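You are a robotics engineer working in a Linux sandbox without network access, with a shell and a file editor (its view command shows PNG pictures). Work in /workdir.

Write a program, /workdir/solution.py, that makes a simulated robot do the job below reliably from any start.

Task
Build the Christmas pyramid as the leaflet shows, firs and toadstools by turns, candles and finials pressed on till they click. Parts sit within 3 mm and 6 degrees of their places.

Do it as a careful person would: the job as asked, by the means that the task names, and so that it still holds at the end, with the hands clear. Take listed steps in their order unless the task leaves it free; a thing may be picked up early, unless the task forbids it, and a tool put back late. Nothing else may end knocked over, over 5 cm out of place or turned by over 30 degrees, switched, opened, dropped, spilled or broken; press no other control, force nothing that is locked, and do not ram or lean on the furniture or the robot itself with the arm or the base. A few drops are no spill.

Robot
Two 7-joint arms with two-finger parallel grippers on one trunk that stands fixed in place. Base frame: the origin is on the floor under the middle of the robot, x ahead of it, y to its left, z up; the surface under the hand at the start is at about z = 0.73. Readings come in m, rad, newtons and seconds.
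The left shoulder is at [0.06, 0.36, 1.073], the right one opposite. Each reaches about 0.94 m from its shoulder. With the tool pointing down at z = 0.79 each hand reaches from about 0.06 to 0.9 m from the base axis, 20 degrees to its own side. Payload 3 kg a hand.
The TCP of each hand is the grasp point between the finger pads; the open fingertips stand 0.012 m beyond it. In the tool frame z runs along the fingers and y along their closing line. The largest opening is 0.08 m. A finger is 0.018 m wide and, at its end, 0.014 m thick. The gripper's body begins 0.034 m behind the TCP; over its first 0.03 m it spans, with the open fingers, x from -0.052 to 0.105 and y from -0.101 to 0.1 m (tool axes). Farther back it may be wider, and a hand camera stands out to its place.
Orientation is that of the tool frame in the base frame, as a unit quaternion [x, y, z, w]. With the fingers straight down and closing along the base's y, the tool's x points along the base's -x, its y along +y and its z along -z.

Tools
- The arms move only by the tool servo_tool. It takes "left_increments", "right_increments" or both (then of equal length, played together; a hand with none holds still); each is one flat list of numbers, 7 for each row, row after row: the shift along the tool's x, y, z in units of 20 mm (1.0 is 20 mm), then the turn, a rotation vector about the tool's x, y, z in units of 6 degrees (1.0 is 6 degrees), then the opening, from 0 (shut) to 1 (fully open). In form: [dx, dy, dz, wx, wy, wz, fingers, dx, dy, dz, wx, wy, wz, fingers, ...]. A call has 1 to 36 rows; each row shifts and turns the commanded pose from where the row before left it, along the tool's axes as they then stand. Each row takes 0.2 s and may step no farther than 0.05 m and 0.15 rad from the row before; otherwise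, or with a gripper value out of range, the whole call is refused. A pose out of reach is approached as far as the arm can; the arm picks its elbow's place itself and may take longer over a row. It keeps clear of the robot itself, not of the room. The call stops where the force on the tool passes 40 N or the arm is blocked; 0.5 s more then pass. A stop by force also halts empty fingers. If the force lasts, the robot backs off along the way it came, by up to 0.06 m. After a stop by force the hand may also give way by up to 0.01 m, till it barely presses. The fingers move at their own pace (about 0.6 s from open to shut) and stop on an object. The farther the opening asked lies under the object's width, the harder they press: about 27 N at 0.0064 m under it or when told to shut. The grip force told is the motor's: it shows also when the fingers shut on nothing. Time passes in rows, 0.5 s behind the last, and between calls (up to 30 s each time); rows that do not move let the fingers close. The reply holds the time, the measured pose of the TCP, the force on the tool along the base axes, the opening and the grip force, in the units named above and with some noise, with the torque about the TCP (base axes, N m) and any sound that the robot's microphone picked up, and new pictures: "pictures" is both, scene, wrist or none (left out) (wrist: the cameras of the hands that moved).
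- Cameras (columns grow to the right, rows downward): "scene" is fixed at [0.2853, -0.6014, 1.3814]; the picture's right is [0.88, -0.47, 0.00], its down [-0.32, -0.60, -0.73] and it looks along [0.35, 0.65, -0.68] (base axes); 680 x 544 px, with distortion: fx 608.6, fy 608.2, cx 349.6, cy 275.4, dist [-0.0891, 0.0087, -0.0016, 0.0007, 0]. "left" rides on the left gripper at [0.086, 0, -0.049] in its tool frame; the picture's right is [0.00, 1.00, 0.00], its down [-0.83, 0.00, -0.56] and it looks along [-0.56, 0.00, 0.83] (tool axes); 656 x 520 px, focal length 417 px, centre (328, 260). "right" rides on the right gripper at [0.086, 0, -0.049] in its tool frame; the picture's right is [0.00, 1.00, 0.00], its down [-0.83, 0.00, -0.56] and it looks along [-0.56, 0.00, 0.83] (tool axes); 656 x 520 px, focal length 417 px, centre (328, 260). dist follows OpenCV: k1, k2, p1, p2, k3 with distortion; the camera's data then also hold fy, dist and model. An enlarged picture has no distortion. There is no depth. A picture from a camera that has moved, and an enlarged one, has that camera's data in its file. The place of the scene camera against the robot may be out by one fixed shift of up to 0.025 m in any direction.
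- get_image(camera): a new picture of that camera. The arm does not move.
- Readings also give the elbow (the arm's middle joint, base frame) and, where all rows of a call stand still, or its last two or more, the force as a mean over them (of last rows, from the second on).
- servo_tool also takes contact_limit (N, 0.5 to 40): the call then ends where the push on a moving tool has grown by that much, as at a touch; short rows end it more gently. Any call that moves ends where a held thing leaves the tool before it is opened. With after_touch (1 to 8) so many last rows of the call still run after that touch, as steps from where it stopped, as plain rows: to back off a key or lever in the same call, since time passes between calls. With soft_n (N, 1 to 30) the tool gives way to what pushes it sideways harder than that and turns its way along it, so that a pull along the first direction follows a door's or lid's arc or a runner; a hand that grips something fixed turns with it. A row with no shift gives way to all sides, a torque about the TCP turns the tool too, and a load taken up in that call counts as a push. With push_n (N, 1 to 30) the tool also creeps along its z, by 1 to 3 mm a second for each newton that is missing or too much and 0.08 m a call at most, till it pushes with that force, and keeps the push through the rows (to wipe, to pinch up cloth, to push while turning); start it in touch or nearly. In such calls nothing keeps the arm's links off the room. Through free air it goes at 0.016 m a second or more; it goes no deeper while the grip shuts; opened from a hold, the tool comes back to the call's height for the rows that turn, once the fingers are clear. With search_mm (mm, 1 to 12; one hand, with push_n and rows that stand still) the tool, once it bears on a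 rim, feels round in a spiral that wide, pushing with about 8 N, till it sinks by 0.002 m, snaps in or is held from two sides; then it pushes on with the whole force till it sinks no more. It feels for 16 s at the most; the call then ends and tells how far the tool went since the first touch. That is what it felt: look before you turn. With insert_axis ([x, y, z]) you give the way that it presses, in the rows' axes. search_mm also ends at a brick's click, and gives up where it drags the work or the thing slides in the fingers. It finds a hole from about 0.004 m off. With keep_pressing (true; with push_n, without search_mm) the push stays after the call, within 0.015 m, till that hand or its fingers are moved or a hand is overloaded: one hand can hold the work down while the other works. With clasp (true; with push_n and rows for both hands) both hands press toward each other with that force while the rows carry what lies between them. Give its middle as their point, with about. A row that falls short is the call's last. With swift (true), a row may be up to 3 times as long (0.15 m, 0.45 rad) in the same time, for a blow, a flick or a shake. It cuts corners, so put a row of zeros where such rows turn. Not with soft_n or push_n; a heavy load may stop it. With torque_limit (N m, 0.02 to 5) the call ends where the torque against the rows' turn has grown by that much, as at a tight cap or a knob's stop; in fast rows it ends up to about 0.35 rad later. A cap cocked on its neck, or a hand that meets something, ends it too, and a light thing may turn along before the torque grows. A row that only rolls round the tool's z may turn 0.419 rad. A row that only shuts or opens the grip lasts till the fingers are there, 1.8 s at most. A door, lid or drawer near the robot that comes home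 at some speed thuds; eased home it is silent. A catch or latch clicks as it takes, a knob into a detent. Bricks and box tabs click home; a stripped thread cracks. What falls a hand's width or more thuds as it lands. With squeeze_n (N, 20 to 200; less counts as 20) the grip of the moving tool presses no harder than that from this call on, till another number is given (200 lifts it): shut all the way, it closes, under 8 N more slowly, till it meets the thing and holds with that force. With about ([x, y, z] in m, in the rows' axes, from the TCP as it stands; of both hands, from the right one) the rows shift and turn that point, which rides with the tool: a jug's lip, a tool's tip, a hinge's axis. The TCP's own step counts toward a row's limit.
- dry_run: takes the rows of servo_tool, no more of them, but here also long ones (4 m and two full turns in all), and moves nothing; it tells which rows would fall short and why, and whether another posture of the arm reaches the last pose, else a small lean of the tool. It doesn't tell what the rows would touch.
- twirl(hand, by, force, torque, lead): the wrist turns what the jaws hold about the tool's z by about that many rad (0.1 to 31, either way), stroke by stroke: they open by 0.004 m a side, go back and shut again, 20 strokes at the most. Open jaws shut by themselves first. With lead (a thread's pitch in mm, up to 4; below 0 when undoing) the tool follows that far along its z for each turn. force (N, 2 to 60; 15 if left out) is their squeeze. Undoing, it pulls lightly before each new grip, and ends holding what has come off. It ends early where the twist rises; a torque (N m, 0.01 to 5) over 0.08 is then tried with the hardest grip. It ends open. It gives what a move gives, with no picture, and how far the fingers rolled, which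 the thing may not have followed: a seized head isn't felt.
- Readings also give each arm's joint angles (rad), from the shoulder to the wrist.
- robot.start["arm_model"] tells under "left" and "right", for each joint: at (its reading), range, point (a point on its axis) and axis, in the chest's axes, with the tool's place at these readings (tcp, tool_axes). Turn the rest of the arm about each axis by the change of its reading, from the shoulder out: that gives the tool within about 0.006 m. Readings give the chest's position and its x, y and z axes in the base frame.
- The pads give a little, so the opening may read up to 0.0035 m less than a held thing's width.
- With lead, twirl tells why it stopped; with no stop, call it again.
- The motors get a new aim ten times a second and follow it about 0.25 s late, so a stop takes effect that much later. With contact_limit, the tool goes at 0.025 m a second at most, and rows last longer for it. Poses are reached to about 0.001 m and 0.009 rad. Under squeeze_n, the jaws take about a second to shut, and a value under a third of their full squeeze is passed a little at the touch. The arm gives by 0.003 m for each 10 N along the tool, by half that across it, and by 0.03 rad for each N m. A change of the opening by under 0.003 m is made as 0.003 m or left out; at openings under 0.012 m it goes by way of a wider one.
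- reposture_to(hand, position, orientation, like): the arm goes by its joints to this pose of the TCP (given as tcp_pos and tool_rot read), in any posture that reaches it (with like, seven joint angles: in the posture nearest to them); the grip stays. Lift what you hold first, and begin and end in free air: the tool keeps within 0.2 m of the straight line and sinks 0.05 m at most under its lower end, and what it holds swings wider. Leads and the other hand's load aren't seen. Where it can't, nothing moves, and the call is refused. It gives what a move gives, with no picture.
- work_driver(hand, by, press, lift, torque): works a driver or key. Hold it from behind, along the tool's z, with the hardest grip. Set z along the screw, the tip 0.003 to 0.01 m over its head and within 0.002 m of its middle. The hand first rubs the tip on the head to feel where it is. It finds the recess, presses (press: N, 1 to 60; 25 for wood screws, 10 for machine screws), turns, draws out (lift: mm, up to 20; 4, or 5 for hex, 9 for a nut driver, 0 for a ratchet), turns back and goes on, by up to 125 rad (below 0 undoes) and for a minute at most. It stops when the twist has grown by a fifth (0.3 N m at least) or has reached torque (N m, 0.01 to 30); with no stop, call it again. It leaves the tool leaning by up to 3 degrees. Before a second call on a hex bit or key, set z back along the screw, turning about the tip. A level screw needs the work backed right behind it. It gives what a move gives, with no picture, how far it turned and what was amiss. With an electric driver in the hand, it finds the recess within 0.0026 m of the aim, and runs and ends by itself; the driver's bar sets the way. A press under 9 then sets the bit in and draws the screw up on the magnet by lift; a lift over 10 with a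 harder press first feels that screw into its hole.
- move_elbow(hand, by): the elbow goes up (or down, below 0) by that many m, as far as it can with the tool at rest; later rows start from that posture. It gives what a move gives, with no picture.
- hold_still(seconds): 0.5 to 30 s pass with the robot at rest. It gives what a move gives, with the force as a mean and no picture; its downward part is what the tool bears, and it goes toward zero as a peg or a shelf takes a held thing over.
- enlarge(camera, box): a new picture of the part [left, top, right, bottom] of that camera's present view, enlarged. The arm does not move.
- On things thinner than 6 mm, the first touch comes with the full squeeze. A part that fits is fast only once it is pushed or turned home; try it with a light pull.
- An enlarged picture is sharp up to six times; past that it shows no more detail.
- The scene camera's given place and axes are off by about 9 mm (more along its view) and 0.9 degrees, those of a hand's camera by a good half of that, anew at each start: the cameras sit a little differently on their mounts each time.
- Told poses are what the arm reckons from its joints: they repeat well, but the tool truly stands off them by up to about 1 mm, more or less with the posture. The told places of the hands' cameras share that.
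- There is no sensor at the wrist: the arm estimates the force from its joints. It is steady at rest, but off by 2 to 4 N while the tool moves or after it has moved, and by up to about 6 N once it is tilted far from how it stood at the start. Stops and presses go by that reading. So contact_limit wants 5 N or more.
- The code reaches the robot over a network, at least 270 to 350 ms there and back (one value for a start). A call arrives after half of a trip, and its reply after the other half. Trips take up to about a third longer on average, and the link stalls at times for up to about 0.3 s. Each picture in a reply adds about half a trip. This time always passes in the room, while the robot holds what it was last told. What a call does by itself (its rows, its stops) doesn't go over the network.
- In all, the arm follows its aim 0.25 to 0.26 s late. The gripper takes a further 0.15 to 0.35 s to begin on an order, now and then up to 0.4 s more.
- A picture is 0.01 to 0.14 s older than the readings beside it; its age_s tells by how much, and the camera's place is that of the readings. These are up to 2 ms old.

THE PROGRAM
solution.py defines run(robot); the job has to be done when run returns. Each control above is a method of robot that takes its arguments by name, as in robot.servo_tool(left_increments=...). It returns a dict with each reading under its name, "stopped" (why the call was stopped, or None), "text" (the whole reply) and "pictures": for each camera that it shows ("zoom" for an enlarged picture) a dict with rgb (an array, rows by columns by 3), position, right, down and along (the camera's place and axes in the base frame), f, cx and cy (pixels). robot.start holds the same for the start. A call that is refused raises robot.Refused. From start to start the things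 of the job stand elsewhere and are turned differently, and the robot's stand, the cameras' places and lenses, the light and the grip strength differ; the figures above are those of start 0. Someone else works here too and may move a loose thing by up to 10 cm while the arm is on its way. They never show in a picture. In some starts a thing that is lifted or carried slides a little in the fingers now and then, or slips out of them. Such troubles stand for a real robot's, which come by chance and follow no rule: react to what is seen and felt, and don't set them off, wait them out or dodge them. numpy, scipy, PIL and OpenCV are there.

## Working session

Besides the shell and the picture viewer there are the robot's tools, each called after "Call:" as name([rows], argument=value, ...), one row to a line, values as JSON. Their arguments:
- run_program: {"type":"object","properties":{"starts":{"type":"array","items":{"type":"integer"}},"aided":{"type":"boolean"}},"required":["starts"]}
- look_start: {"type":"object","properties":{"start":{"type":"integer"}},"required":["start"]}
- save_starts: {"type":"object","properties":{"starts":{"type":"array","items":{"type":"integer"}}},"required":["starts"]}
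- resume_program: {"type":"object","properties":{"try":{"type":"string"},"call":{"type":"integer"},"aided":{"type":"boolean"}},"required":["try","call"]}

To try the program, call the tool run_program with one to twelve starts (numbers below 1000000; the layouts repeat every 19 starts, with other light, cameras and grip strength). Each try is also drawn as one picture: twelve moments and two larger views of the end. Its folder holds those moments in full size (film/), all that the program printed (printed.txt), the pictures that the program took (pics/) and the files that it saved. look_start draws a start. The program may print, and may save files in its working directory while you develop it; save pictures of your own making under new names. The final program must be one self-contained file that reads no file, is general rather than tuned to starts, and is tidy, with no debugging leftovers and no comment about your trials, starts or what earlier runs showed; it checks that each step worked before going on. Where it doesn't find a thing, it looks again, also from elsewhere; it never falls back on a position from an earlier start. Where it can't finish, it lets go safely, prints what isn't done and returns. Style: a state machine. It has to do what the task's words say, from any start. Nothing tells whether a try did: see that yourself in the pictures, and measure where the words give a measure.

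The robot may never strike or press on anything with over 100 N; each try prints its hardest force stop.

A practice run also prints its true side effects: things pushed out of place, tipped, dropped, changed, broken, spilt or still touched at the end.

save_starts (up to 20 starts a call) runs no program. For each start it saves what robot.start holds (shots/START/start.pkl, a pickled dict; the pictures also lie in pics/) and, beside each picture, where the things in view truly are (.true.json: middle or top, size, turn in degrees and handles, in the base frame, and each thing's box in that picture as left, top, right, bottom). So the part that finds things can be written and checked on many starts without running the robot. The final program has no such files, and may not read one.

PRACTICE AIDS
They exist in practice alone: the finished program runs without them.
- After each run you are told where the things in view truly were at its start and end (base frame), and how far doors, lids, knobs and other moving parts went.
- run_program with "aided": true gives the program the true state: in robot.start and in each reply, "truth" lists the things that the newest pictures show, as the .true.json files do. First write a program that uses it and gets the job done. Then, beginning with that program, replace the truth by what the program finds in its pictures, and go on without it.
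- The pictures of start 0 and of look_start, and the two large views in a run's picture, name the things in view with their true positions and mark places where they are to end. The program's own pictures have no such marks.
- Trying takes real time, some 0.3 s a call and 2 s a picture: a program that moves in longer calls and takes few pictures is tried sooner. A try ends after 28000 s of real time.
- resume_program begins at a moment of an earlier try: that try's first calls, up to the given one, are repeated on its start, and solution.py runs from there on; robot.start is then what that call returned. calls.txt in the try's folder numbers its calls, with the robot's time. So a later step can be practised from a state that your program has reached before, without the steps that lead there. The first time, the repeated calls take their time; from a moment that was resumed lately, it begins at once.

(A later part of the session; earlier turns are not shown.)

```bash
cd /workdir && cat src/d_find.py | head -420
```

```text
# ------------------------------------------------------------------ finding things

class Thing(Body):
    """A part at a pose. Once it is built in, slot is its place on the pyramid, and fast tells that it is pressed home.

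    failures counts how often each grasp of it went wrong; bumps are where the fingers met something beside it.
    """

    def __init__(self, kind, at, shape=None):
        super().__init__(shape or kind.shape, at)
        self.kind, self.slot, self.score, self.fast = kind, None, 0.0, not kind.clicks
        self.failures, self.bumps = collections.Counter(), []

    @property
    def heart(self):
        return apply(self.pose, self.kind.heart)

    @property
    def balls(self):
        return carried(self.pose, self.kind.balls)

    @property
    def upright(self):
        return self.pose[2, 2] > math.cos(12 * DEG)


class Ground:
    """The table as a grid: where it is, where the boards lie on it, and how high it is everywhere."""

    CELL, CORNER, CELLS = 2.5 * MM, np.array([0.3, -0.8]), (360, 700)
    BOARD_SIZE, RAIL_HEIGHT = np.array([0.27, 0.24, BOARD_TOP - TABLE_TOP]), 14 * MM

    def __init__(self, views):
        self.points = np.dstack([*(np.mgrid[:self.CELLS[0], :self.CELLS[1]] * self.CELL + self.CORNER[:, None, None]),
                                 np.full(self.CELLS, TABLE_TOP)])
        green = cv2.morphologyEx(np.uint8(self.looks(views, 0, [])[..., TABLE] > 0.45), cv2.MORPH_OPEN, np.ones((4, 4)))
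        _, labels, stats, _ = cv2.connectedComponentsWithStats(green)
        cells = np.argwhere(green & (stats[labels, cv2.CC_STAT_AREA] * self.CELL ** 2 > 30e-4))
        if not len(cells):
            raise Trouble("the table is not in view")
        self.table, self.boards = np.zeros((2, *self.CELLS), np.uint8)
        cv2.fillConvexPoly(self.table, cv2.convexHull(cells[:, ::-1].astype(np.int32)), 1)
        looks = self.looks(views, self.BOARD_SIZE[2], [])
        for _ in range(2):
            self.add_board(np.where(self.boards, -1, looks[..., BOARD] - looks[..., TABLE] - 0.5 * (self.table == 0)))
        self.points[..., 2] += self.boards * self.BOARD_SIZE[2]
        self.ceiling = cv2.dilate(self.points[..., 2].copy(), np.ones((3, 3)))
        self.inland = cv2.distanceTransform(self.table, cv2.DIST_L2, 5) * self.CELL
        self.offboard = cv2.distanceTransform(1 - self.boards, cv2.DIST_L2, 5) * self.CELL

    def looks(self, views, lift, bodies):
        """For each cell, how likely each colour is there, as a mean of the views that show it."""
        votes, seen = np.zeros((*self.CELLS, 8), np.float32), np.zeros((*self.CELLS, 1), np.float32)
        for view in views:
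            pixels = view.project(self.points + UP * lift).astype(np.float32)
            shown = cv2.remap(view.uncovered(bodies), pixels, None, cv2.INTER_NEAREST)[..., None]
            votes += shown * cv2.remap(view.colours, pixels, None, cv2.INTER_NEAREST)
            seen += shown
        return votes / np.maximum(seen, 1)

    def add_board(self, blue):
        size, best = tuple(np.round(self.BOARD_SIZE[1::-1] / self.CELL).astype(int)), (0.2, None)
        for angle in np.arange(-20, 20.1, 1.0):
            turning = cv2.getRotationMatrix2D((self.CELLS[1] / 2, self.CELLS[0] / 2), angle, 1)
            means = cv2.blur(cv2.warpAffine(blue.astype(np.float32), turning, self.CELLS[::-1]), size)
            _, score, _, place = cv2.minMaxLoc(means)
            if score > best[0]:
                corners = cv2.boxPoints((tuple(np.subtract(place, 0.5)), tuple(map(float, np.subtract(size, 1))), 0))
                best = score, cv2.transform(corners[None], cv2.invertAffineTransform(turning))
        if best[1] is not None:
            cv2.fillConvexPoly(self.boards, np.round(best[1] * 16).astype(np.int32), 1, shift=4)

    def add_rails(self, views, things):
        """Raises the ceiling over the wooden rests that are fixed to the boards."""
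        wood = np.uint8(self.looks(views, 8 * MM, things)[..., WOOD] > 0.6) & self.boards
        wood = cv2.dilate(cv2.morphologyEx(wood, cv2.MORPH_OPEN, np.ones((3, 3))), np.ones((3, 3)))
        self.ceiling[wood > 0] = BOARD_TOP + self.RAIL_HEIGHT

    def spots(self, pitch, near=None, within=0.0):
        """Points on the table and the boards at about that pitch; all of them, or those near a point."""
        step = max(1, round(pitch / self.CELL))
        points = self.points[::step, ::step][self.table[::step, ::step] > 0]
        return points if near is None else points[norm(points[:, :2] - near[:2]) < within]

    def flat(self, points):
        """How far each point is from the nearest step or edge."""
        steps = cv2.morphologyEx(np.float32(self.ceiling), cv2.MORPH_GRADIENT, np.ones((3, 3))) > MM
        return self.read(cv2.distanceTransform(self.table & ~steps, cv2.DIST_L2, 5), points) * self.CELL

    def read(self, grid, points):
        cells = np.clip(np.round((points[..., :2] - self.CORNER) / self.CELL), 0, np.array(self.CELLS) - 1).astype(int)
        return grid[cells[..., 0], cells[..., 1]]

    def gap(self, sets):
        """For each set of balls, its least gap to the table or a board."""
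        return np.min(sets[..., 2] - sets[..., 3] - self.read(self.ceiling, sets), -1)


def resting(kind, tilt, lift=0.0):
    """The pose in which the kind rests on a level at height 0, tilted toward x, with its heart over the origin."""
    tilted = pose(rot=turn((0, tilt, 0)))
    heart = apply(tilted, kind.heart)
    return shifted(tilted, (-heart[0], -heart[1], lift - apply(tilted, kind.shape.corners)[:, 2].min()))


def spun(angles, poses=np.eye(4), at=np.zeros(3)):
    """The poses turned about the upright through the origin by each of the angles, then shifted."""
    out = np.tile(np.eye(4), np.shape(angles) + (1, 1))
    out[..., 0, 0] = out[..., 1, 1] = np.cos(angles)
    out[..., 1, 0], out[..., 0, 1] = np.sin(angles), -np.sin(angles)
    out[..., :3, 3] = at
    return out @ poses


def lookalikes(thing):
    """The things round the same heart that colours do not tell from the given one, the likeliest first."""
    kind, rots = thing.kind, [thing.pose[:3, :3]]
    if kind is BEAM:
        rots += [rots[0] @ turn((roll * DEG, 0, 0)) for roll in (32, -32, 90)]
    if kind is FINIAL:
        rots += [np.eye(3)] + [turn(UP * k * 30 * DEG) @ turn((0, (90, 104)[k % 2] * DEG, 0)) for k in range(12)]
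    potted = kind.potted and thing.upright and abs(thing.pose[2, 3] - BOARD_TOP) < 6 * MM
    return ([Thing(kind, thing.pose, kind.potted)] if potted else []) + [
        Thing(kind, pose(thing.heart, rot) @ pose(-kind.heart)) for rot in rots]


class Search:
    """Looks for things of one kind in some views: colours suggest poses, and edges confirm them."""

    def __init__(self, kind, views, known):
        self.kind, self.views, self.known = kind, views, list(known)
        self.rng = np.random.default_rng(0)
        self.pitch = max(3 * MM, kind.size / 16)
        screens = [thing for thing in known if thing.kind not in (FOOT, TURNTABLE) or thing.kind.mark == kind.mark]
        self.masks = [view.uncovered(screens) for view in views]

    def votes(self, poses, count):
        """How far the views agree with the kind's colours at each pose, and how much of it they show."""
        skin = self.kind.skin[:count]
        points = skin[:, :3] @ np.swapaxes(poses[:, :3, :3], 1, 2) + poses[:, None, :3, 3]
        normals = skin[:, 3:6] @ np.swapaxes(poses[:, :3, :3], 1, 2)
        agreed, shown = np.zeros((2, len(poses)))
        for view, mask in zip(self.views, self.masks):
            near = np.flatnonzero(view.inside(view.project(poses[:, :3, 3]), -60 - 2000 * self.kind.size))
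            facing = np.sum(normals[near] * (view.eye - points[near]), 2) > 0
            weights = view.lookup(mask, points[near]) * facing / np.maximum(facing.sum(1, keepdims=True), 1)
            odds = np.maximum(view.lookup(view.colours, points[near], skin[:, 6].astype(int)),
                              view.lookup(view.colours, points[near], self.kind.mark) / 2)
            agreed[near] += np.sum(weights * odds, 1)
            shown[near] += weights.sum(1)
        return agreed, shown

    def evidence(self, poses, count):
        agreed, shown = self.votes(poses, count)
        return (agreed - 0.5 * shown) / np.sqrt(shown + 0.5)

    def in_the_open(self, hearts):
        """Whether it is mostly the table, a board or a known thing that shows round each of the points."""
        ring, balance = hearts[:, None] + Shape.ring(1, 0.5) * (self.kind.size + 8 * MM), 0
        for view in self.views:
            bare = view.lookup(view.colours, ring, TABLE) + view.lookup(view.colours, ring, BOARD)
            balance += 0.55 * view.inside(view.project(ring)) - view.lookup(view.uncovered(self.known), ring) * (1 - bare)
        return balance.sum(1) > 0

    def guesses(self, spots, rests):
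        """Poses at the spots of the ground, for each way that the kind can rest, the likeliest first."""
        kind, found = self.kind, []
        marks = [cv2.dilate(view.colours[..., kind.mark] * mask, np.ones((5, 5), np.uint8))
                 for view, mask in zip(self.views, self.masks)]
        for tilt, lift in rests:
            rest = resting(kind, tilt, lift)
            hearts = spots + apply(rest, kind.heart)
            votes = sum(view.lookup(mark, hearts) - 0.45 * view.lookup(mask, hearts)
                        for view, mark, mask in zip(self.views, marks, self.masks))
            best = np.argsort(-votes)[:np.sum(votes > 0.2)]
            if kind.mark == RED:
                best = best[self.in_the_open(hearts[best])]
            span = 2 * math.pi if tilt else kind.period
            angles = np.arange(-span / 2, span / 2, min(0.3, 2.5 * self.pitch / kind.size)) if span else np.zeros(1)
            at = spots[best[:1200 if tilt else 2500]]
            found.append(spun(np.tile(angles, len(at)), rest, np.repeat(at, len(angles), 0)))
        poses = np.vstack(found)
        for count, keep in ((12, 4000), (70, 1500)):
            poses = poses[np.argsort(-self.evidence(poses, count))[:keep]]
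        return poses

    def sharpen(self, start):
        """Shifts and turns a pose to where the colours agree best."""
        for spread in (1, 0.6, 0.35):
            heart = apply(start, self.kind.heart)
            steps = self.rng.normal(size=(120, 4)) * spread * self.pitch * (1, 1, 0.1, 2.5 / self.kind.size)
            best = steps[np.argsort(-self.evidence(spun(steps[:, 3], shifted(start, -heart), heart + steps[:, :3]),
                                                   160))[:12]].mean(0)
            start = spun(best[3], shifted(start, -heart), heart + best[:3])
        return start

    def confirm(self, guess, rough=False, leaning=4):
        """A copy of the guessed thing that is fitted to the edges, with a score from 0 to 1."""
        kind, thing = self.kind, Thing(self.kind, guess.pose, guess.shape)
        shown = [np.mean(view.lookup(mask, apply(thing.pose, kind.skin[:40, :3]))) / norm(view.eye - thing.heart)
                 for view, mask in zip(self.views, self.masks)]
        views = [self.views[k] for k in np.argsort(shown)[:-5:-1] if shown[k] > 0.3 * max(shown)]
        leaning *= {FOOT: 0.08, LEAFLET: 0.25, FINIAL: 0.5, BEAM: 2.5}.get(kind, 1)

        def fit(item, reach):
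            plays = [([item], Play(pose(item.heart), (4, 4, 3 if len(views) > 1 else 1), (leaning, leaning, 10)))]
            plays += [([view], Play(view.tool, 0.5, 0)) for view in views[1:]]
            done = Fit([(item, view) for view in views], plays, self.known, reach)
            for view in views[1:]:
                view.pose = done.first[view]
            return done.quality(item)

        if not views:
            return thing
        if kind in (FOOT, TURNTABLE) and rough:
            steps = np.mgrid[-8:9, -8:9, :1].reshape(3, -1).T * kind.size / 35
            poses = shifted(np.tile(thing.pose, (len(steps), 1, 1)), steps)
            thing.pose = poses[np.argmax(edge_scores(thing, views, poses, self.known, blur=2.5))]
            fit(thing, self.pitch)
            turned = [thing.pose @ spin(angle) for angle in np.arange(0, kind.period, 6 * DEG)]
            thing.pose = max(turned, key=lambda at: edge_scores(Body(kind.shape, at), views[:2], at[None], blur=2)[0])
        trials = lookalikes(thing) if rough else [thing]
        for trial in trials:
            fit(trial, 1.5 * self.pitch)
            trial.score = fit(trial, 1.5 * MM)
            if kind is FINIAL and min(abs(angle_between(UP, trial.pose[:3, 2]) - tilt) for tilt, _ in kind.rests) > 8 * DEG:
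                trial.score *= 0.85
            if trial.score > (0.75 if trial.shape is kind.potted else 0.9):
                break
        thing = max(trials, key=lambda item: item.score)
        agreed, shown = self.votes(thing.pose[None], 200)
        thing.score *= min(1.0, agreed[0] / (shown[0] + 0.05) / 0.7)
        return thing

    def best(self, spots, rests, least=0.55, unlikely=lambda point: False):
        """The best confirmed thing that stands clear of the known ones, or None. At unlikely points it has to fit well."""
        poses, found = self.guesses(spots, rests), []
        hearts = poses[:, :3, :3] @ self.kind.heart + poses[:, :3, 3]
        ways = poses[:, :3, 0 if self.kind in (BEAM, LEAFLET) else 2]
        fresh = self.evidence(poses, 70) > 0
        while fresh.any() and len(found) < 8:
            k = np.argmax(fresh)
            alike = np.abs(ways @ ways[k]) if self.kind is BEAM else ways @ ways[k] + 2 * (self.kind is FINIAL)
            fresh &= (norm(hearts - hearts[k]) > 3.5 * self.pitch) | (alike < 0.85)
            thing = self.confirm(Thing(self.kind, self.sharpen(poses[k])), rough=True)
            if (any(ball_gap(thing.balls[None], other.balls)[0] < -14 * MM for other in self.known)
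                    or thing.score < 0.73 and unlikely(thing.heart)):
                thing.score = 0.0
            found.append(thing)
            if thing.score > max(0.7, 0.88 - 0.04 * len(found)):
                break
        best = max(found, key=lambda item: item.score, default=None)
        return best if best and best.score > least else None


def refit(thing, view, others, poses, play):
    """Fits a thing that is most likely at its pose, but may be at one of the other poses; gives the quality."""
    scores = edge_scores(thing, [view], poses, others, blur=2)
    ends = poses[:, :3, :3] @ (thing.shape.corners[[0, -1]]).T + poses[:, :3, 3:]
    starts, tried = [thing.pose], []
    for _ in range(2):
        best = np.argmax(scores)
        starts.append(poses[best])
        scores[np.abs(ends - ends[best]).max((1, 2)) < 4 * MM] = -1
    for bonus, thing.pose in zip((0.04, 0, 0), starts):
        quality = Fit([(thing, view)], [([thing], play)], others, 2.5 * MM).quality(thing)
        tried.append((quality + bonus, quality, thing.pose))
    _, quality, thing.pose = max(tried, key=lambda item: item[0])
    return quality


class Slot:
    """A place for a part: a point, in mm, of the part that holds it."""

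    def __init__(self, holder, point, number=0):
        self.holder, self.point, self.number = holder, np.multiply(point, MM), number

    @property
    def pose(self):
        return pose(apply(self.holder.pose, self.point)) @ spin(yaw_of(self.holder.pose))


class Scene:
    """What stands on the table. built lists the parts of the pyramid so far, the foot first."""

    KINDS = FOOT, LEAFLET, TURNTABLE, VANE, BEAM, PILLAR, TOADSTOOL, CANDLE, FIR, FINIAL

    def __init__(self, ground):
        self.ground, self.things, self.built, self.rings, self.ghosts = ground, [], [], [], []

    def loose(self, kind):
        return [thing for thing in self.things if thing.kind is kind and thing not in self.built]

    def placed(self, *kinds):
        return [thing for thing in self.built if thing.kind in kinds]

    def others(self, thing):
        return [other for other in self.things if other is not thing]

    def balls(self, without=None):
        return np.vstack([np.zeros((0, 4))] + [thing.balls for thing in self.others(without) + self.rings])

    def riders(self, thing):
        """A built part with all that it carries."""
        return [thing] + [rider for other in self.built[1:] if other.slot.holder is thing for rider in self.riders(other)]

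    def move(self, thing, motion):
        for rider in self.riders(thing):
            rider.pose = motion @ rider.pose

    def twist(self, angle):
        turntable = self.placed(TURNTABLE)[0]
        self.move(turntable, turntable.pose @ spin(angle) @ inverse(turntable.pose))

    def forget(self, thing):
        lost = self.riders(thing)
        self.things, self.built = ([other for other in group if other not in lost] for group in (self.things, self.built))

    def missing(self):
        return [kind for kind in self.KINDS if sum(thing.kind is kind for thing in self.things) < kind.count]

    def slots(self, kind):
        """The free places for that kind. Firs and toadstools take the turntable's seats by turns."""
        holder, points = PLACES.get(kind, (None, ()))
        slots = [Slot(thing, point, number) for thing in self.placed(holder) for number, point in enumerate(points)]
        for thing in self.placed(FIR, TOADSTOOL) if kind in (FIR, TOADSTOOL) else ():
            slots = [slot for slot in slots if (slot.number - thing.slot.number) % 2 == (thing.kind is not kind)]
        return [slot for slot in slots
                if all(norm(slot.pose[:3, 3] - thing.pose[:3, 3]) > 0.02 for thing in self.placed(kind))]

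    def beam_target(self, over_rod):
        """Where the beam has to be, seen from above, to go over the rod's tip or over the tenons."""
        low, high = (apply(pillar.pose, UP * PILLAR_TOP * MM) for pillar in self.placed(PILLAR))
        middle = apply(self.placed(TURNTABLE)[0].pose, UP * ROD_TOP * MM) if over_rod else (low + high) / 2
        height = (low + high)[2] / 2 - (PILLAR_TOP - SHOULDER) * MM
        return pose((*middle[:2], height)) @ spin(math.atan2(high[1] - low[1], high[0] - low[0]))

    def straighten(self):
        """Sets the built parts to their exact places on the foot."""
        self.built[0].pose = levelled(self.built[0].pose)
        for thing in self.built[1:]:
            thing.pose = pose(thing.slot.pose[:3, 3]) @ spin(yaw_of(thing.pose))

    def sight(self, view):
        """Fits the pyramid to the view; tells whether it stands about where it was thought to."""
        foot, turntables, lean = self.built[0], self.placed(TURNTABLE), 0.2 if self.placed(BEAM) else 0.7
        for reach in (4 * MM, 9 * MM):
            self.straighten()
            plays = [(self.riders(pillar), Play(pillar.pose, (0.2, 0.2, 0), (0.4, 0.4, 0))) for pillar in self.placed(PILLAR)]
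            plays += [(self.riders(turntable), Play(turntable.pose, 0, (lean, lean, 5))) for turntable in turntables]
            plays += [(self.built, Play(foot.pose, (4, 4, 1), (0.15, 0.15, 3)))]
            fit = Fit([(thing, view) for thing in self.built], plays, self.things, reach)
            quality = fit.quality(*self.built)
            if turntables and len(self.built) < 6 and fit.counts[turntables[0], view] > 50:
                angles = np.arange(-44, 45, 4) * DEG
                scores = [edge_scores(Body(TURNTABLE.shape, at), [view], at[None], self.others(turntables[0]), 1)[0]
                          for at in turntables[0].pose @ spun(angles)]
                if max(scores) > scores[len(angles) // 2] + 0.02:
                    self.twist(angles[np.argmax(scores)])
                    continue
            if quality > 0.6:
                break
        return quality > 0.45

    def settle(self, thing):
        """Puts a thing that stands nearly as it can rest exactly so."""
        floor = self.ground.read(self.ground.points[..., 2], thing.pose[:3, 3])
        for tilt, lift in thing.kind.rests:
            if not tilt and thing.pose[2, 2] > math.cos(8 * DEG) and abs(thing.pose[2, 3] - floor - lift) < 4 * MM:
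                middle = apply(thing.pose, thing.kind.middle)
                thing.pose = pose((*middle[:2], floor + lift)) @ spin(yaw_of(thing.pose))

    def spots(self, search, near=None, within=0.0):
        """Points on which the searched kind may lie: on the ground, on the foot and the turntable, and in its places."""
        spots = [self.ground.spots(search.pitch)] + [slot.pose[None, :3, 3] for slot in self.slots(search.kind)]
        for thing in self.placed(FOOT, TURNTABLE):
            radius, top = (0.092, FOOT_TOP) if thing.kind is FOOT else (0.054, DISC_TOP)
            spots.append(self.ground.spots(search.pitch, thing.pose[:3, 3], radius))
            spots[-1][:, 2] = thing.pose[2, 3] + top * MM
        spots = np.vstack(spots)
        return spots if near is None else spots[norm(spots[:, :2] - near[:2]) < within]

    def unlikely(self, point):
        """Whether a part was looked for there in vain before, or the point is far from the boards and the foot."""
        feet = [thing.heart for thing in self.things if thing.kind is FOOT]
        far = feet and norm(point - feet[0]) > 0.25 and self.ground.read(self.ground.offboard, point) > 0.11
        return far or any(norm(point - ghost) < 0.02 for ghost in self.ghosts)

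    def adopt(self, thing, found):
        """Takes over what has been seen of a loose thing, and of the ring in which it stands."""
        thing.pose, thing.shape = found.pose, found.shape
        if thing.shape is thing.kind.potted:
            self.rings = [ring for ring in self.rings if norm(ring.pose[:3, 3] - thing.pose[:3, 3]) > 0.02]
            self.rings.append(Thing(RING, levelled(thing.pose, BOARD_TOP)))

    def close_look(self, thing, view):
        """Finds a loose thing and the rings beside it anew in a view from near by; tells whether it shows there."""
        search = Search(thing.kind, [view], self.others(thing))
        found = search.confirm(thing, leaning=0.5 if thing.pose[2, 2] > math.cos(1.5 * DEG) else 4)
        rivals = [search.confirm(thing, rough=True)] if found.score < 0.7 or thing.kind is FINIAL else []
        if max(rival.score for rival in rivals + [found]) < 0.55:
            rivals.append(search.best(self.spots(search, thing.heart, 0.13), thing.kind.rests, 0.65))
        for rival in filter(None, rivals):
            if rival.score > found.score + 0.08:
                found = rival
        if found.score < 0.45:
            return False
        self.adopt(thing, found)
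        for ring in self.rings:
            if norm(ring.heart - thing.heart) < 0.06 and thing.shape is not thing.kind.potted:
                Fit([(ring, view)], [([ring], Play(ring.pose, (2, 2, 0), 0))], self.things)
        return True

    def follow_twist(self, views):
        """Turns the turntable to where the views show its figures."""
        figures, angles = self.placed(FIR, TOADSTOOL), np.arange(-180, 180, 3) * DEG
        if figures:
            axis, known = figures[0].slot.holder.pose, [thing for thing in self.things if thing not in figures]
```

```bash
cd /workdir && sed -n 420,480p src/d_find.py && sed -n 80,139p src/b_parts.py && sed -n 1,52p src/c_fit.py
```

```text
            axis, known = figures[0].slot.holder.pose, [thing for thing in self.things if thing not in figures]
            odds = sum(Search(figure.kind, views, known).evidence(axis @ spun(angles) @ inverse(axis) @ figure.pose, 70)
                       for figure in figures)
            if odds.max() > max(0, odds[len(angles) // 2] + 0.1):
                self.twist(angles[np.argmax(odds - 0.02 * np.abs(angles))])

    def revise(self, thing, views, known):
        """Checks a thing against the views, if they show it. A pyramid that has been shifted is followed."""
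        search = Search(thing.kind, views, [other for other in known if other is not thing])
        agreed, shown = np.ravel(search.votes(thing.pose[None], 200))
        if thing.kind is LEAFLET or shown < 0.9:
            return
        found = search.confirm(thing)
        if thing in self.built[:1]:
            if found.score < 0.5:
                search = Search(FOOT, views, [other for other in known if other not in self.built])
                found = search.best(self.ground.spots(search.pitch, thing.heart, 0.15), FOOT.rests, 0.3) or found
            if found.score > 0.3:
                self.move(thing, matched(thing.pose, found.pose, False) @ inverse(thing.pose))
                self.straighten()
            self.follow_twist(views)
        elif thing.slot:
            if found.score < 0.35 and agreed < 0.4 * shown or found.score > 0.6 and norm(found.heart - thing.heart) > 7 * MM:
                self.forget(thing)
        elif found.score < 0.6:
            self.forget(thing)
        else:
            self.settle(found)
            self.adopt(thing, found)

    def take_stock(self, views, held=None, leaning=False):
        """Brings the things up to date with the views: drops those that are gone and looks for those missing."""
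        for thing in dict.fromkeys(self.built + self.things):
            if thing in self.others(held):
                self.revise(thing, views, self.others(held))
        for kind in self.KINDS:
            while kind in self.missing():
                search = Search(kind, views, self.others(held))
                leans = [(tilt * DEG, 0) for tilt in (20, 40, 60, 75, 120, 180) if leaning and kind.plug]
                found = search.best(self.spots(search), kind.rests + leans, unlikely=self.unlikely)
                if not found:
                    break
                self.settle(found)
                self.adopt(found, found)
                self.things.append(found)

    def seated(self, kind):
        """A loose thing of that kind that sits in a free place, with that place; or None."""
        for thing, slot in itertools.product(self.loose(kind), self.slots(kind)):
            distance, angle = apart(thing.pose, matched(thing.pose, slot.pose, kind.turned))
            if distance < (6 if kind.clicks else 3) * MM and angle < (9 if kind.clicks else 5) * DEG:
                return thing, slot
        return None

    def build_in(self, thing, slot):
        thing.slot = slot
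        self.built.append(thing)
    def __init__(self, name, count, shape, mark, balls, rests, grips=(), plug=0, period=None, clicks=False, bore=0):
        self.name, self.count, self.shape, self.mark, self.clicks = name, count, shape, mark, clicks
        self.potted = copy.deepcopy(shape).lathe(ring_profile(bore, -rests[0][1]), faint=(4,)) if bore else None
        self.skin = np.random.default_rng(0).permutation(shape.skin)
        self.heart = self.skin[self.skin[:, 6] == mark, :3].mean(0)
        self.balls = np.array(balls, float) * MM
        self.rests = [(tilt * DEG, lift * MM) for tilt, lift in rests]
        self.grips = [(height * MM, width * MM) for height, width in grips]
        self.plug = plug * MM
        self.period, self.turned = period and period * DEG, period != 180
        self.middle, self.size = shape.ball


FOOT = Kind("foot", 1, foot_shape(), BROWN,
            disc(97, 13, 12) + stack((9, 28, 36))
            + [ball for way in QUARTERS for ball in stack((13, 27, 29), at=way * CUP_CIRCLE)]
            + [ball for side in (-1, 1) for ball in stack((13, 28, 28), at=(side * SOCKET_CIRCLE, 0))],
            [(0, 0)], [(35, 16)], period=180)
TURNTABLE = Kind("turntable", 1, turntable_shape(), WOOD,
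                 disc(55, 27.5, 6.5) + stack((3.5, 3, 20), (8.5, 34, 99), (3.5, 108, 175)),
                 [(0, 0), (23, 0), (108.8, 0)], [(154, 6), (88, 16), (64, 16)], plug=20, period=90)
FIR = Kind("fir", 2, Shape().lathe([(0, 0, WOOD), (9, 0), (10, 1), (10, 15, GREEN), (12.4, 15), (6.9, 28), (10.5, 28),
                                    (5, 40), (8, 40), (0.8, 56), (0, 56)]), GREEN,
           stack((10.5, 8, 8), (12.5, 16, 16), (10.5, 29, 29), (8, 41, 41), (4, 52, 52)),
           [(0, 0), (98.5, 0)], [(21, 24.8)], plug=6)
TOADSTOOL = Kind("toadstool", 2, Shape().lathe([(0, 0, WHITE), (9, 0), (10, 1), (10, 9), (7, 24, RED), (13.4, 24),
                                                (13.4, 30), (10.5, 38), (3.7, 43), (0, 43)], faint=(3, 6, 7)), RED,
                 stack((10.5, 8, 8), (13.7, 27, 30)), [(0, 0), (82, 0)], [(27, 26.8)], plug=6)
PILLAR = Kind("pillar", 2, Shape().lathe([(0, 0, WOOD), (3.5, 0), (5, 1.5), (5, 13), (9.5, 13), (9.5, 27), (7.5, 30),
                                          (9.8, 35), (7.5, 40), (9, 53), (9.3, 68), (9, 83), (7.5, 96), (9.8, 101),
                                          (7.5, 106), (9.5, 109), (9.5, 123), (5, 123), (5, 145), (3, 147), (0, 147)]),
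              WOOD, stack((5.5, 5, 5), (10.5, 18, 117), (5.5, 128, 143)),
              [(0, 1), (90, 0)], [(117, 19), (68, 18.6)], plug=13, bore=5.8)
CANDLE = Kind("candle", 4, Shape().lathe([(0, 0, RED), (5.8, 0), (7, 1.5), (7, 62), (1.5, 70), (0, 70)]), RED,
              stack((7.5, 6, 62), (3, 71, 71)), [(0, 0), (90, 0)], [(53, 14), (38, 14)], plug=13, clicks=True, bore=7.8)
BEAM = Kind("beam", 1, beam_shape(), BROWN,
            [(x, y, z, 4) for x in np.linspace(-82.5, 82.5, 30) for y in (-9.5, 0, 9.5) for z in (3.7, 8.3)],
            [(0, 8), (0, 0)], [(6, 26)], plug=54, period=180)
FINIAL = Kind("finial", 2, Shape().lathe([(0, 12), (5, 12), (5, 1.3), (6.3, 0, RED), (9.5, 0), (9.5, 13), (8, 19),
                                          (2.5, 23), (0, 23)], faint=(1, 2)), RED,
              stack((10, 7, 13)), [(0, 0), (90, 0), (104, 0)], [(13.5, 19), (15.5, 19)], plug=12, clicks=True)
VANE = Kind("vane wheel", 1, vane_shape(), RED,
            stack((15, 10, 12), (10.5, 30, 40)) + disc(54, 14, 6) + disc(86, 14, 9)[:70],
            [(0, 10), (0, 0)], [(36, 20)], plug=17, period=45)
RING = Kind("ring", 6, Shape().lathe(ring_profile(7.8)[:3] + [(0, 14)]), WOOD,
            [(*way[:2] * 9, 11, 3) for way in Shape.ring(9, 3.5)], [(0, 0)])
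LEAFLET = Kind("leaflet", 1, leaflet_shape(), WHITE,
               [(0.508 * s + 13, y, 0.862 * s - 8, 20) for s in np.linspace(8, 292, 15)
                for y in np.linspace(-204, 204, 20)],
               [(0, 5.5)], period=80)

# For each kind, the part that holds it and the points of that part at which it sits.
PLACES = {TURNTABLE: (FOOT, [UP * FOOT_TOP]),
          FIR: (TURNTABLE, [way * SEAT_CIRCLE + UP * DISC_TOP for way in QUARTERS]),
          TOADSTOOL: (TURNTABLE, [way * SEAT_CIRCLE + UP * DISC_TOP for way in QUARTERS]),
          PILLAR: (FOOT, [(side * SOCKET_CIRCLE, 0, SOCKET_FLOOR) for side in (-1, 1)]),
          CANDLE: (FOOT, [way * CUP_CIRCLE + UP * CUP_FLOOR for way in QUARTERS]),
          BEAM: (FOOT, [UP * (SOCKET_FLOOR + SHOULDER)]),
          FINIAL: (PILLAR, [UP * (SHOULDER + BEAM_HEIGHT)]),
          VANE: (TURNTABLE, [UP * VANE_SEAT])}


# ------------------------------------------------------------------ seeing

LENS = pose((0.086, 0.0, -0.0491), unit([[0, 1, 0], [-0.82696, 0, -0.56228], [-0.56228, 0, 0.82696]]).T)
TABLE_HUE = np.array([-0.055, -0.195])
HUES = {RED: ((0.85, 0.05), (1.6, -0.05), 0.2), GREEN: ((-0.38, -0.22), (-0.72, -0.55), 0.12),
        WOOD: ((0.29, -0.16), (0.43, -0.42), 0.055), BROWN: ((0.31, 0.01), (0.52, -0.26), 0.05),
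        WHITE: ((0.13, 0.09), (0.17, 0.05), 0.05), BOARD: ((0.01, 0.31), (0.05, 0.25), 0.055),
        TABLE: ((-0.01, -0.01), (0.0, 0.01), 0.05)}
OPPONENT = np.array([[1, 1, 1], [3, -3, 0], [1.5, 1.5, -3]], np.float32) / 3


class View:
    """A picture of a hand's camera. mount is how the camera really sits against its told place."""

    def __init__(self, picture, opening, mount=np.eye(4), cast=None, bias=np.zeros(3)):
        self.picture, self.rgb, self.opening = picture, np.asarray(picture["rgb"]), opening
        axes = np.column_stack([picture["right"], picture["down"], picture["along"]])
        self.told = pose(picture["position"] + bias, Rotation.from_matrix(axes).as_matrix())
        self.tool = self.told @ inverse(LENS)
        self.pose = self.told @ mount
        self.f = picture["f"]
        self.centre = np.array([picture["cx"], picture["cy"]]) - 0.5
        self.size = np.array(self.rgb.shape[1::-1])
        self.image = cv2.GaussianBlur(self.rgb.astype(np.float32) @ OPPONENT.T, (0, 0), 0.8)
        self.maps, self.shadows = {}, {}
        self.fingers = Body(finger_shape(round(opening / MM)), self.tool)
        self.screens = [self.fingers]
        logs = np.log(cv2.GaussianBlur(self.rgb.astype(np.float32), (0, 0), 1) + 4)
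        self.hues = logs[..., ::2] - logs[..., 1:2]
        self.cast = self.table_hue() if cast is None else cast

    def table_hue(self):
        """The hue of the green table top in this camera and light: the logs of red and of blue over green."""
        hues, hue = self.hues[::4, ::4].reshape(-1, 2), TABLE_HUE
        for spread in (0.08, 0.06, 0.05, 0.04, 0.03, 0.03):
            hue = np.average(hues, 0, np.exp(-0.5 * (norm(hues - hue) / spread) ** 2) + 1e-9)
        return hue

    def colours(self):
        """For each pixel, how likely each of the colours is."""
        hues, odds = self.hues - self.cast.astype(np.float32), np.full(self.hues.shape[:2] + (8,), 0.08, np.float32)
        for colour, (a, b, spread) in HUES.items():
            off, way = hues - np.float32(a), np.float32(b) - np.float32(a)
            off -= np.clip(off @ way / (way @ way), 0, 1)[..., None] * way
            odds[..., colour] = np.exp(-0.5 * (off[..., 0] ** 2 + off[..., 1] ** 2) / spread ** 2)
        return odds / odds.sum(2, keepdims=True)

    def uncovered(self, bodies):
        """1 for the pixels in which neither the hand nor any of the bodies show, else 0."""
```

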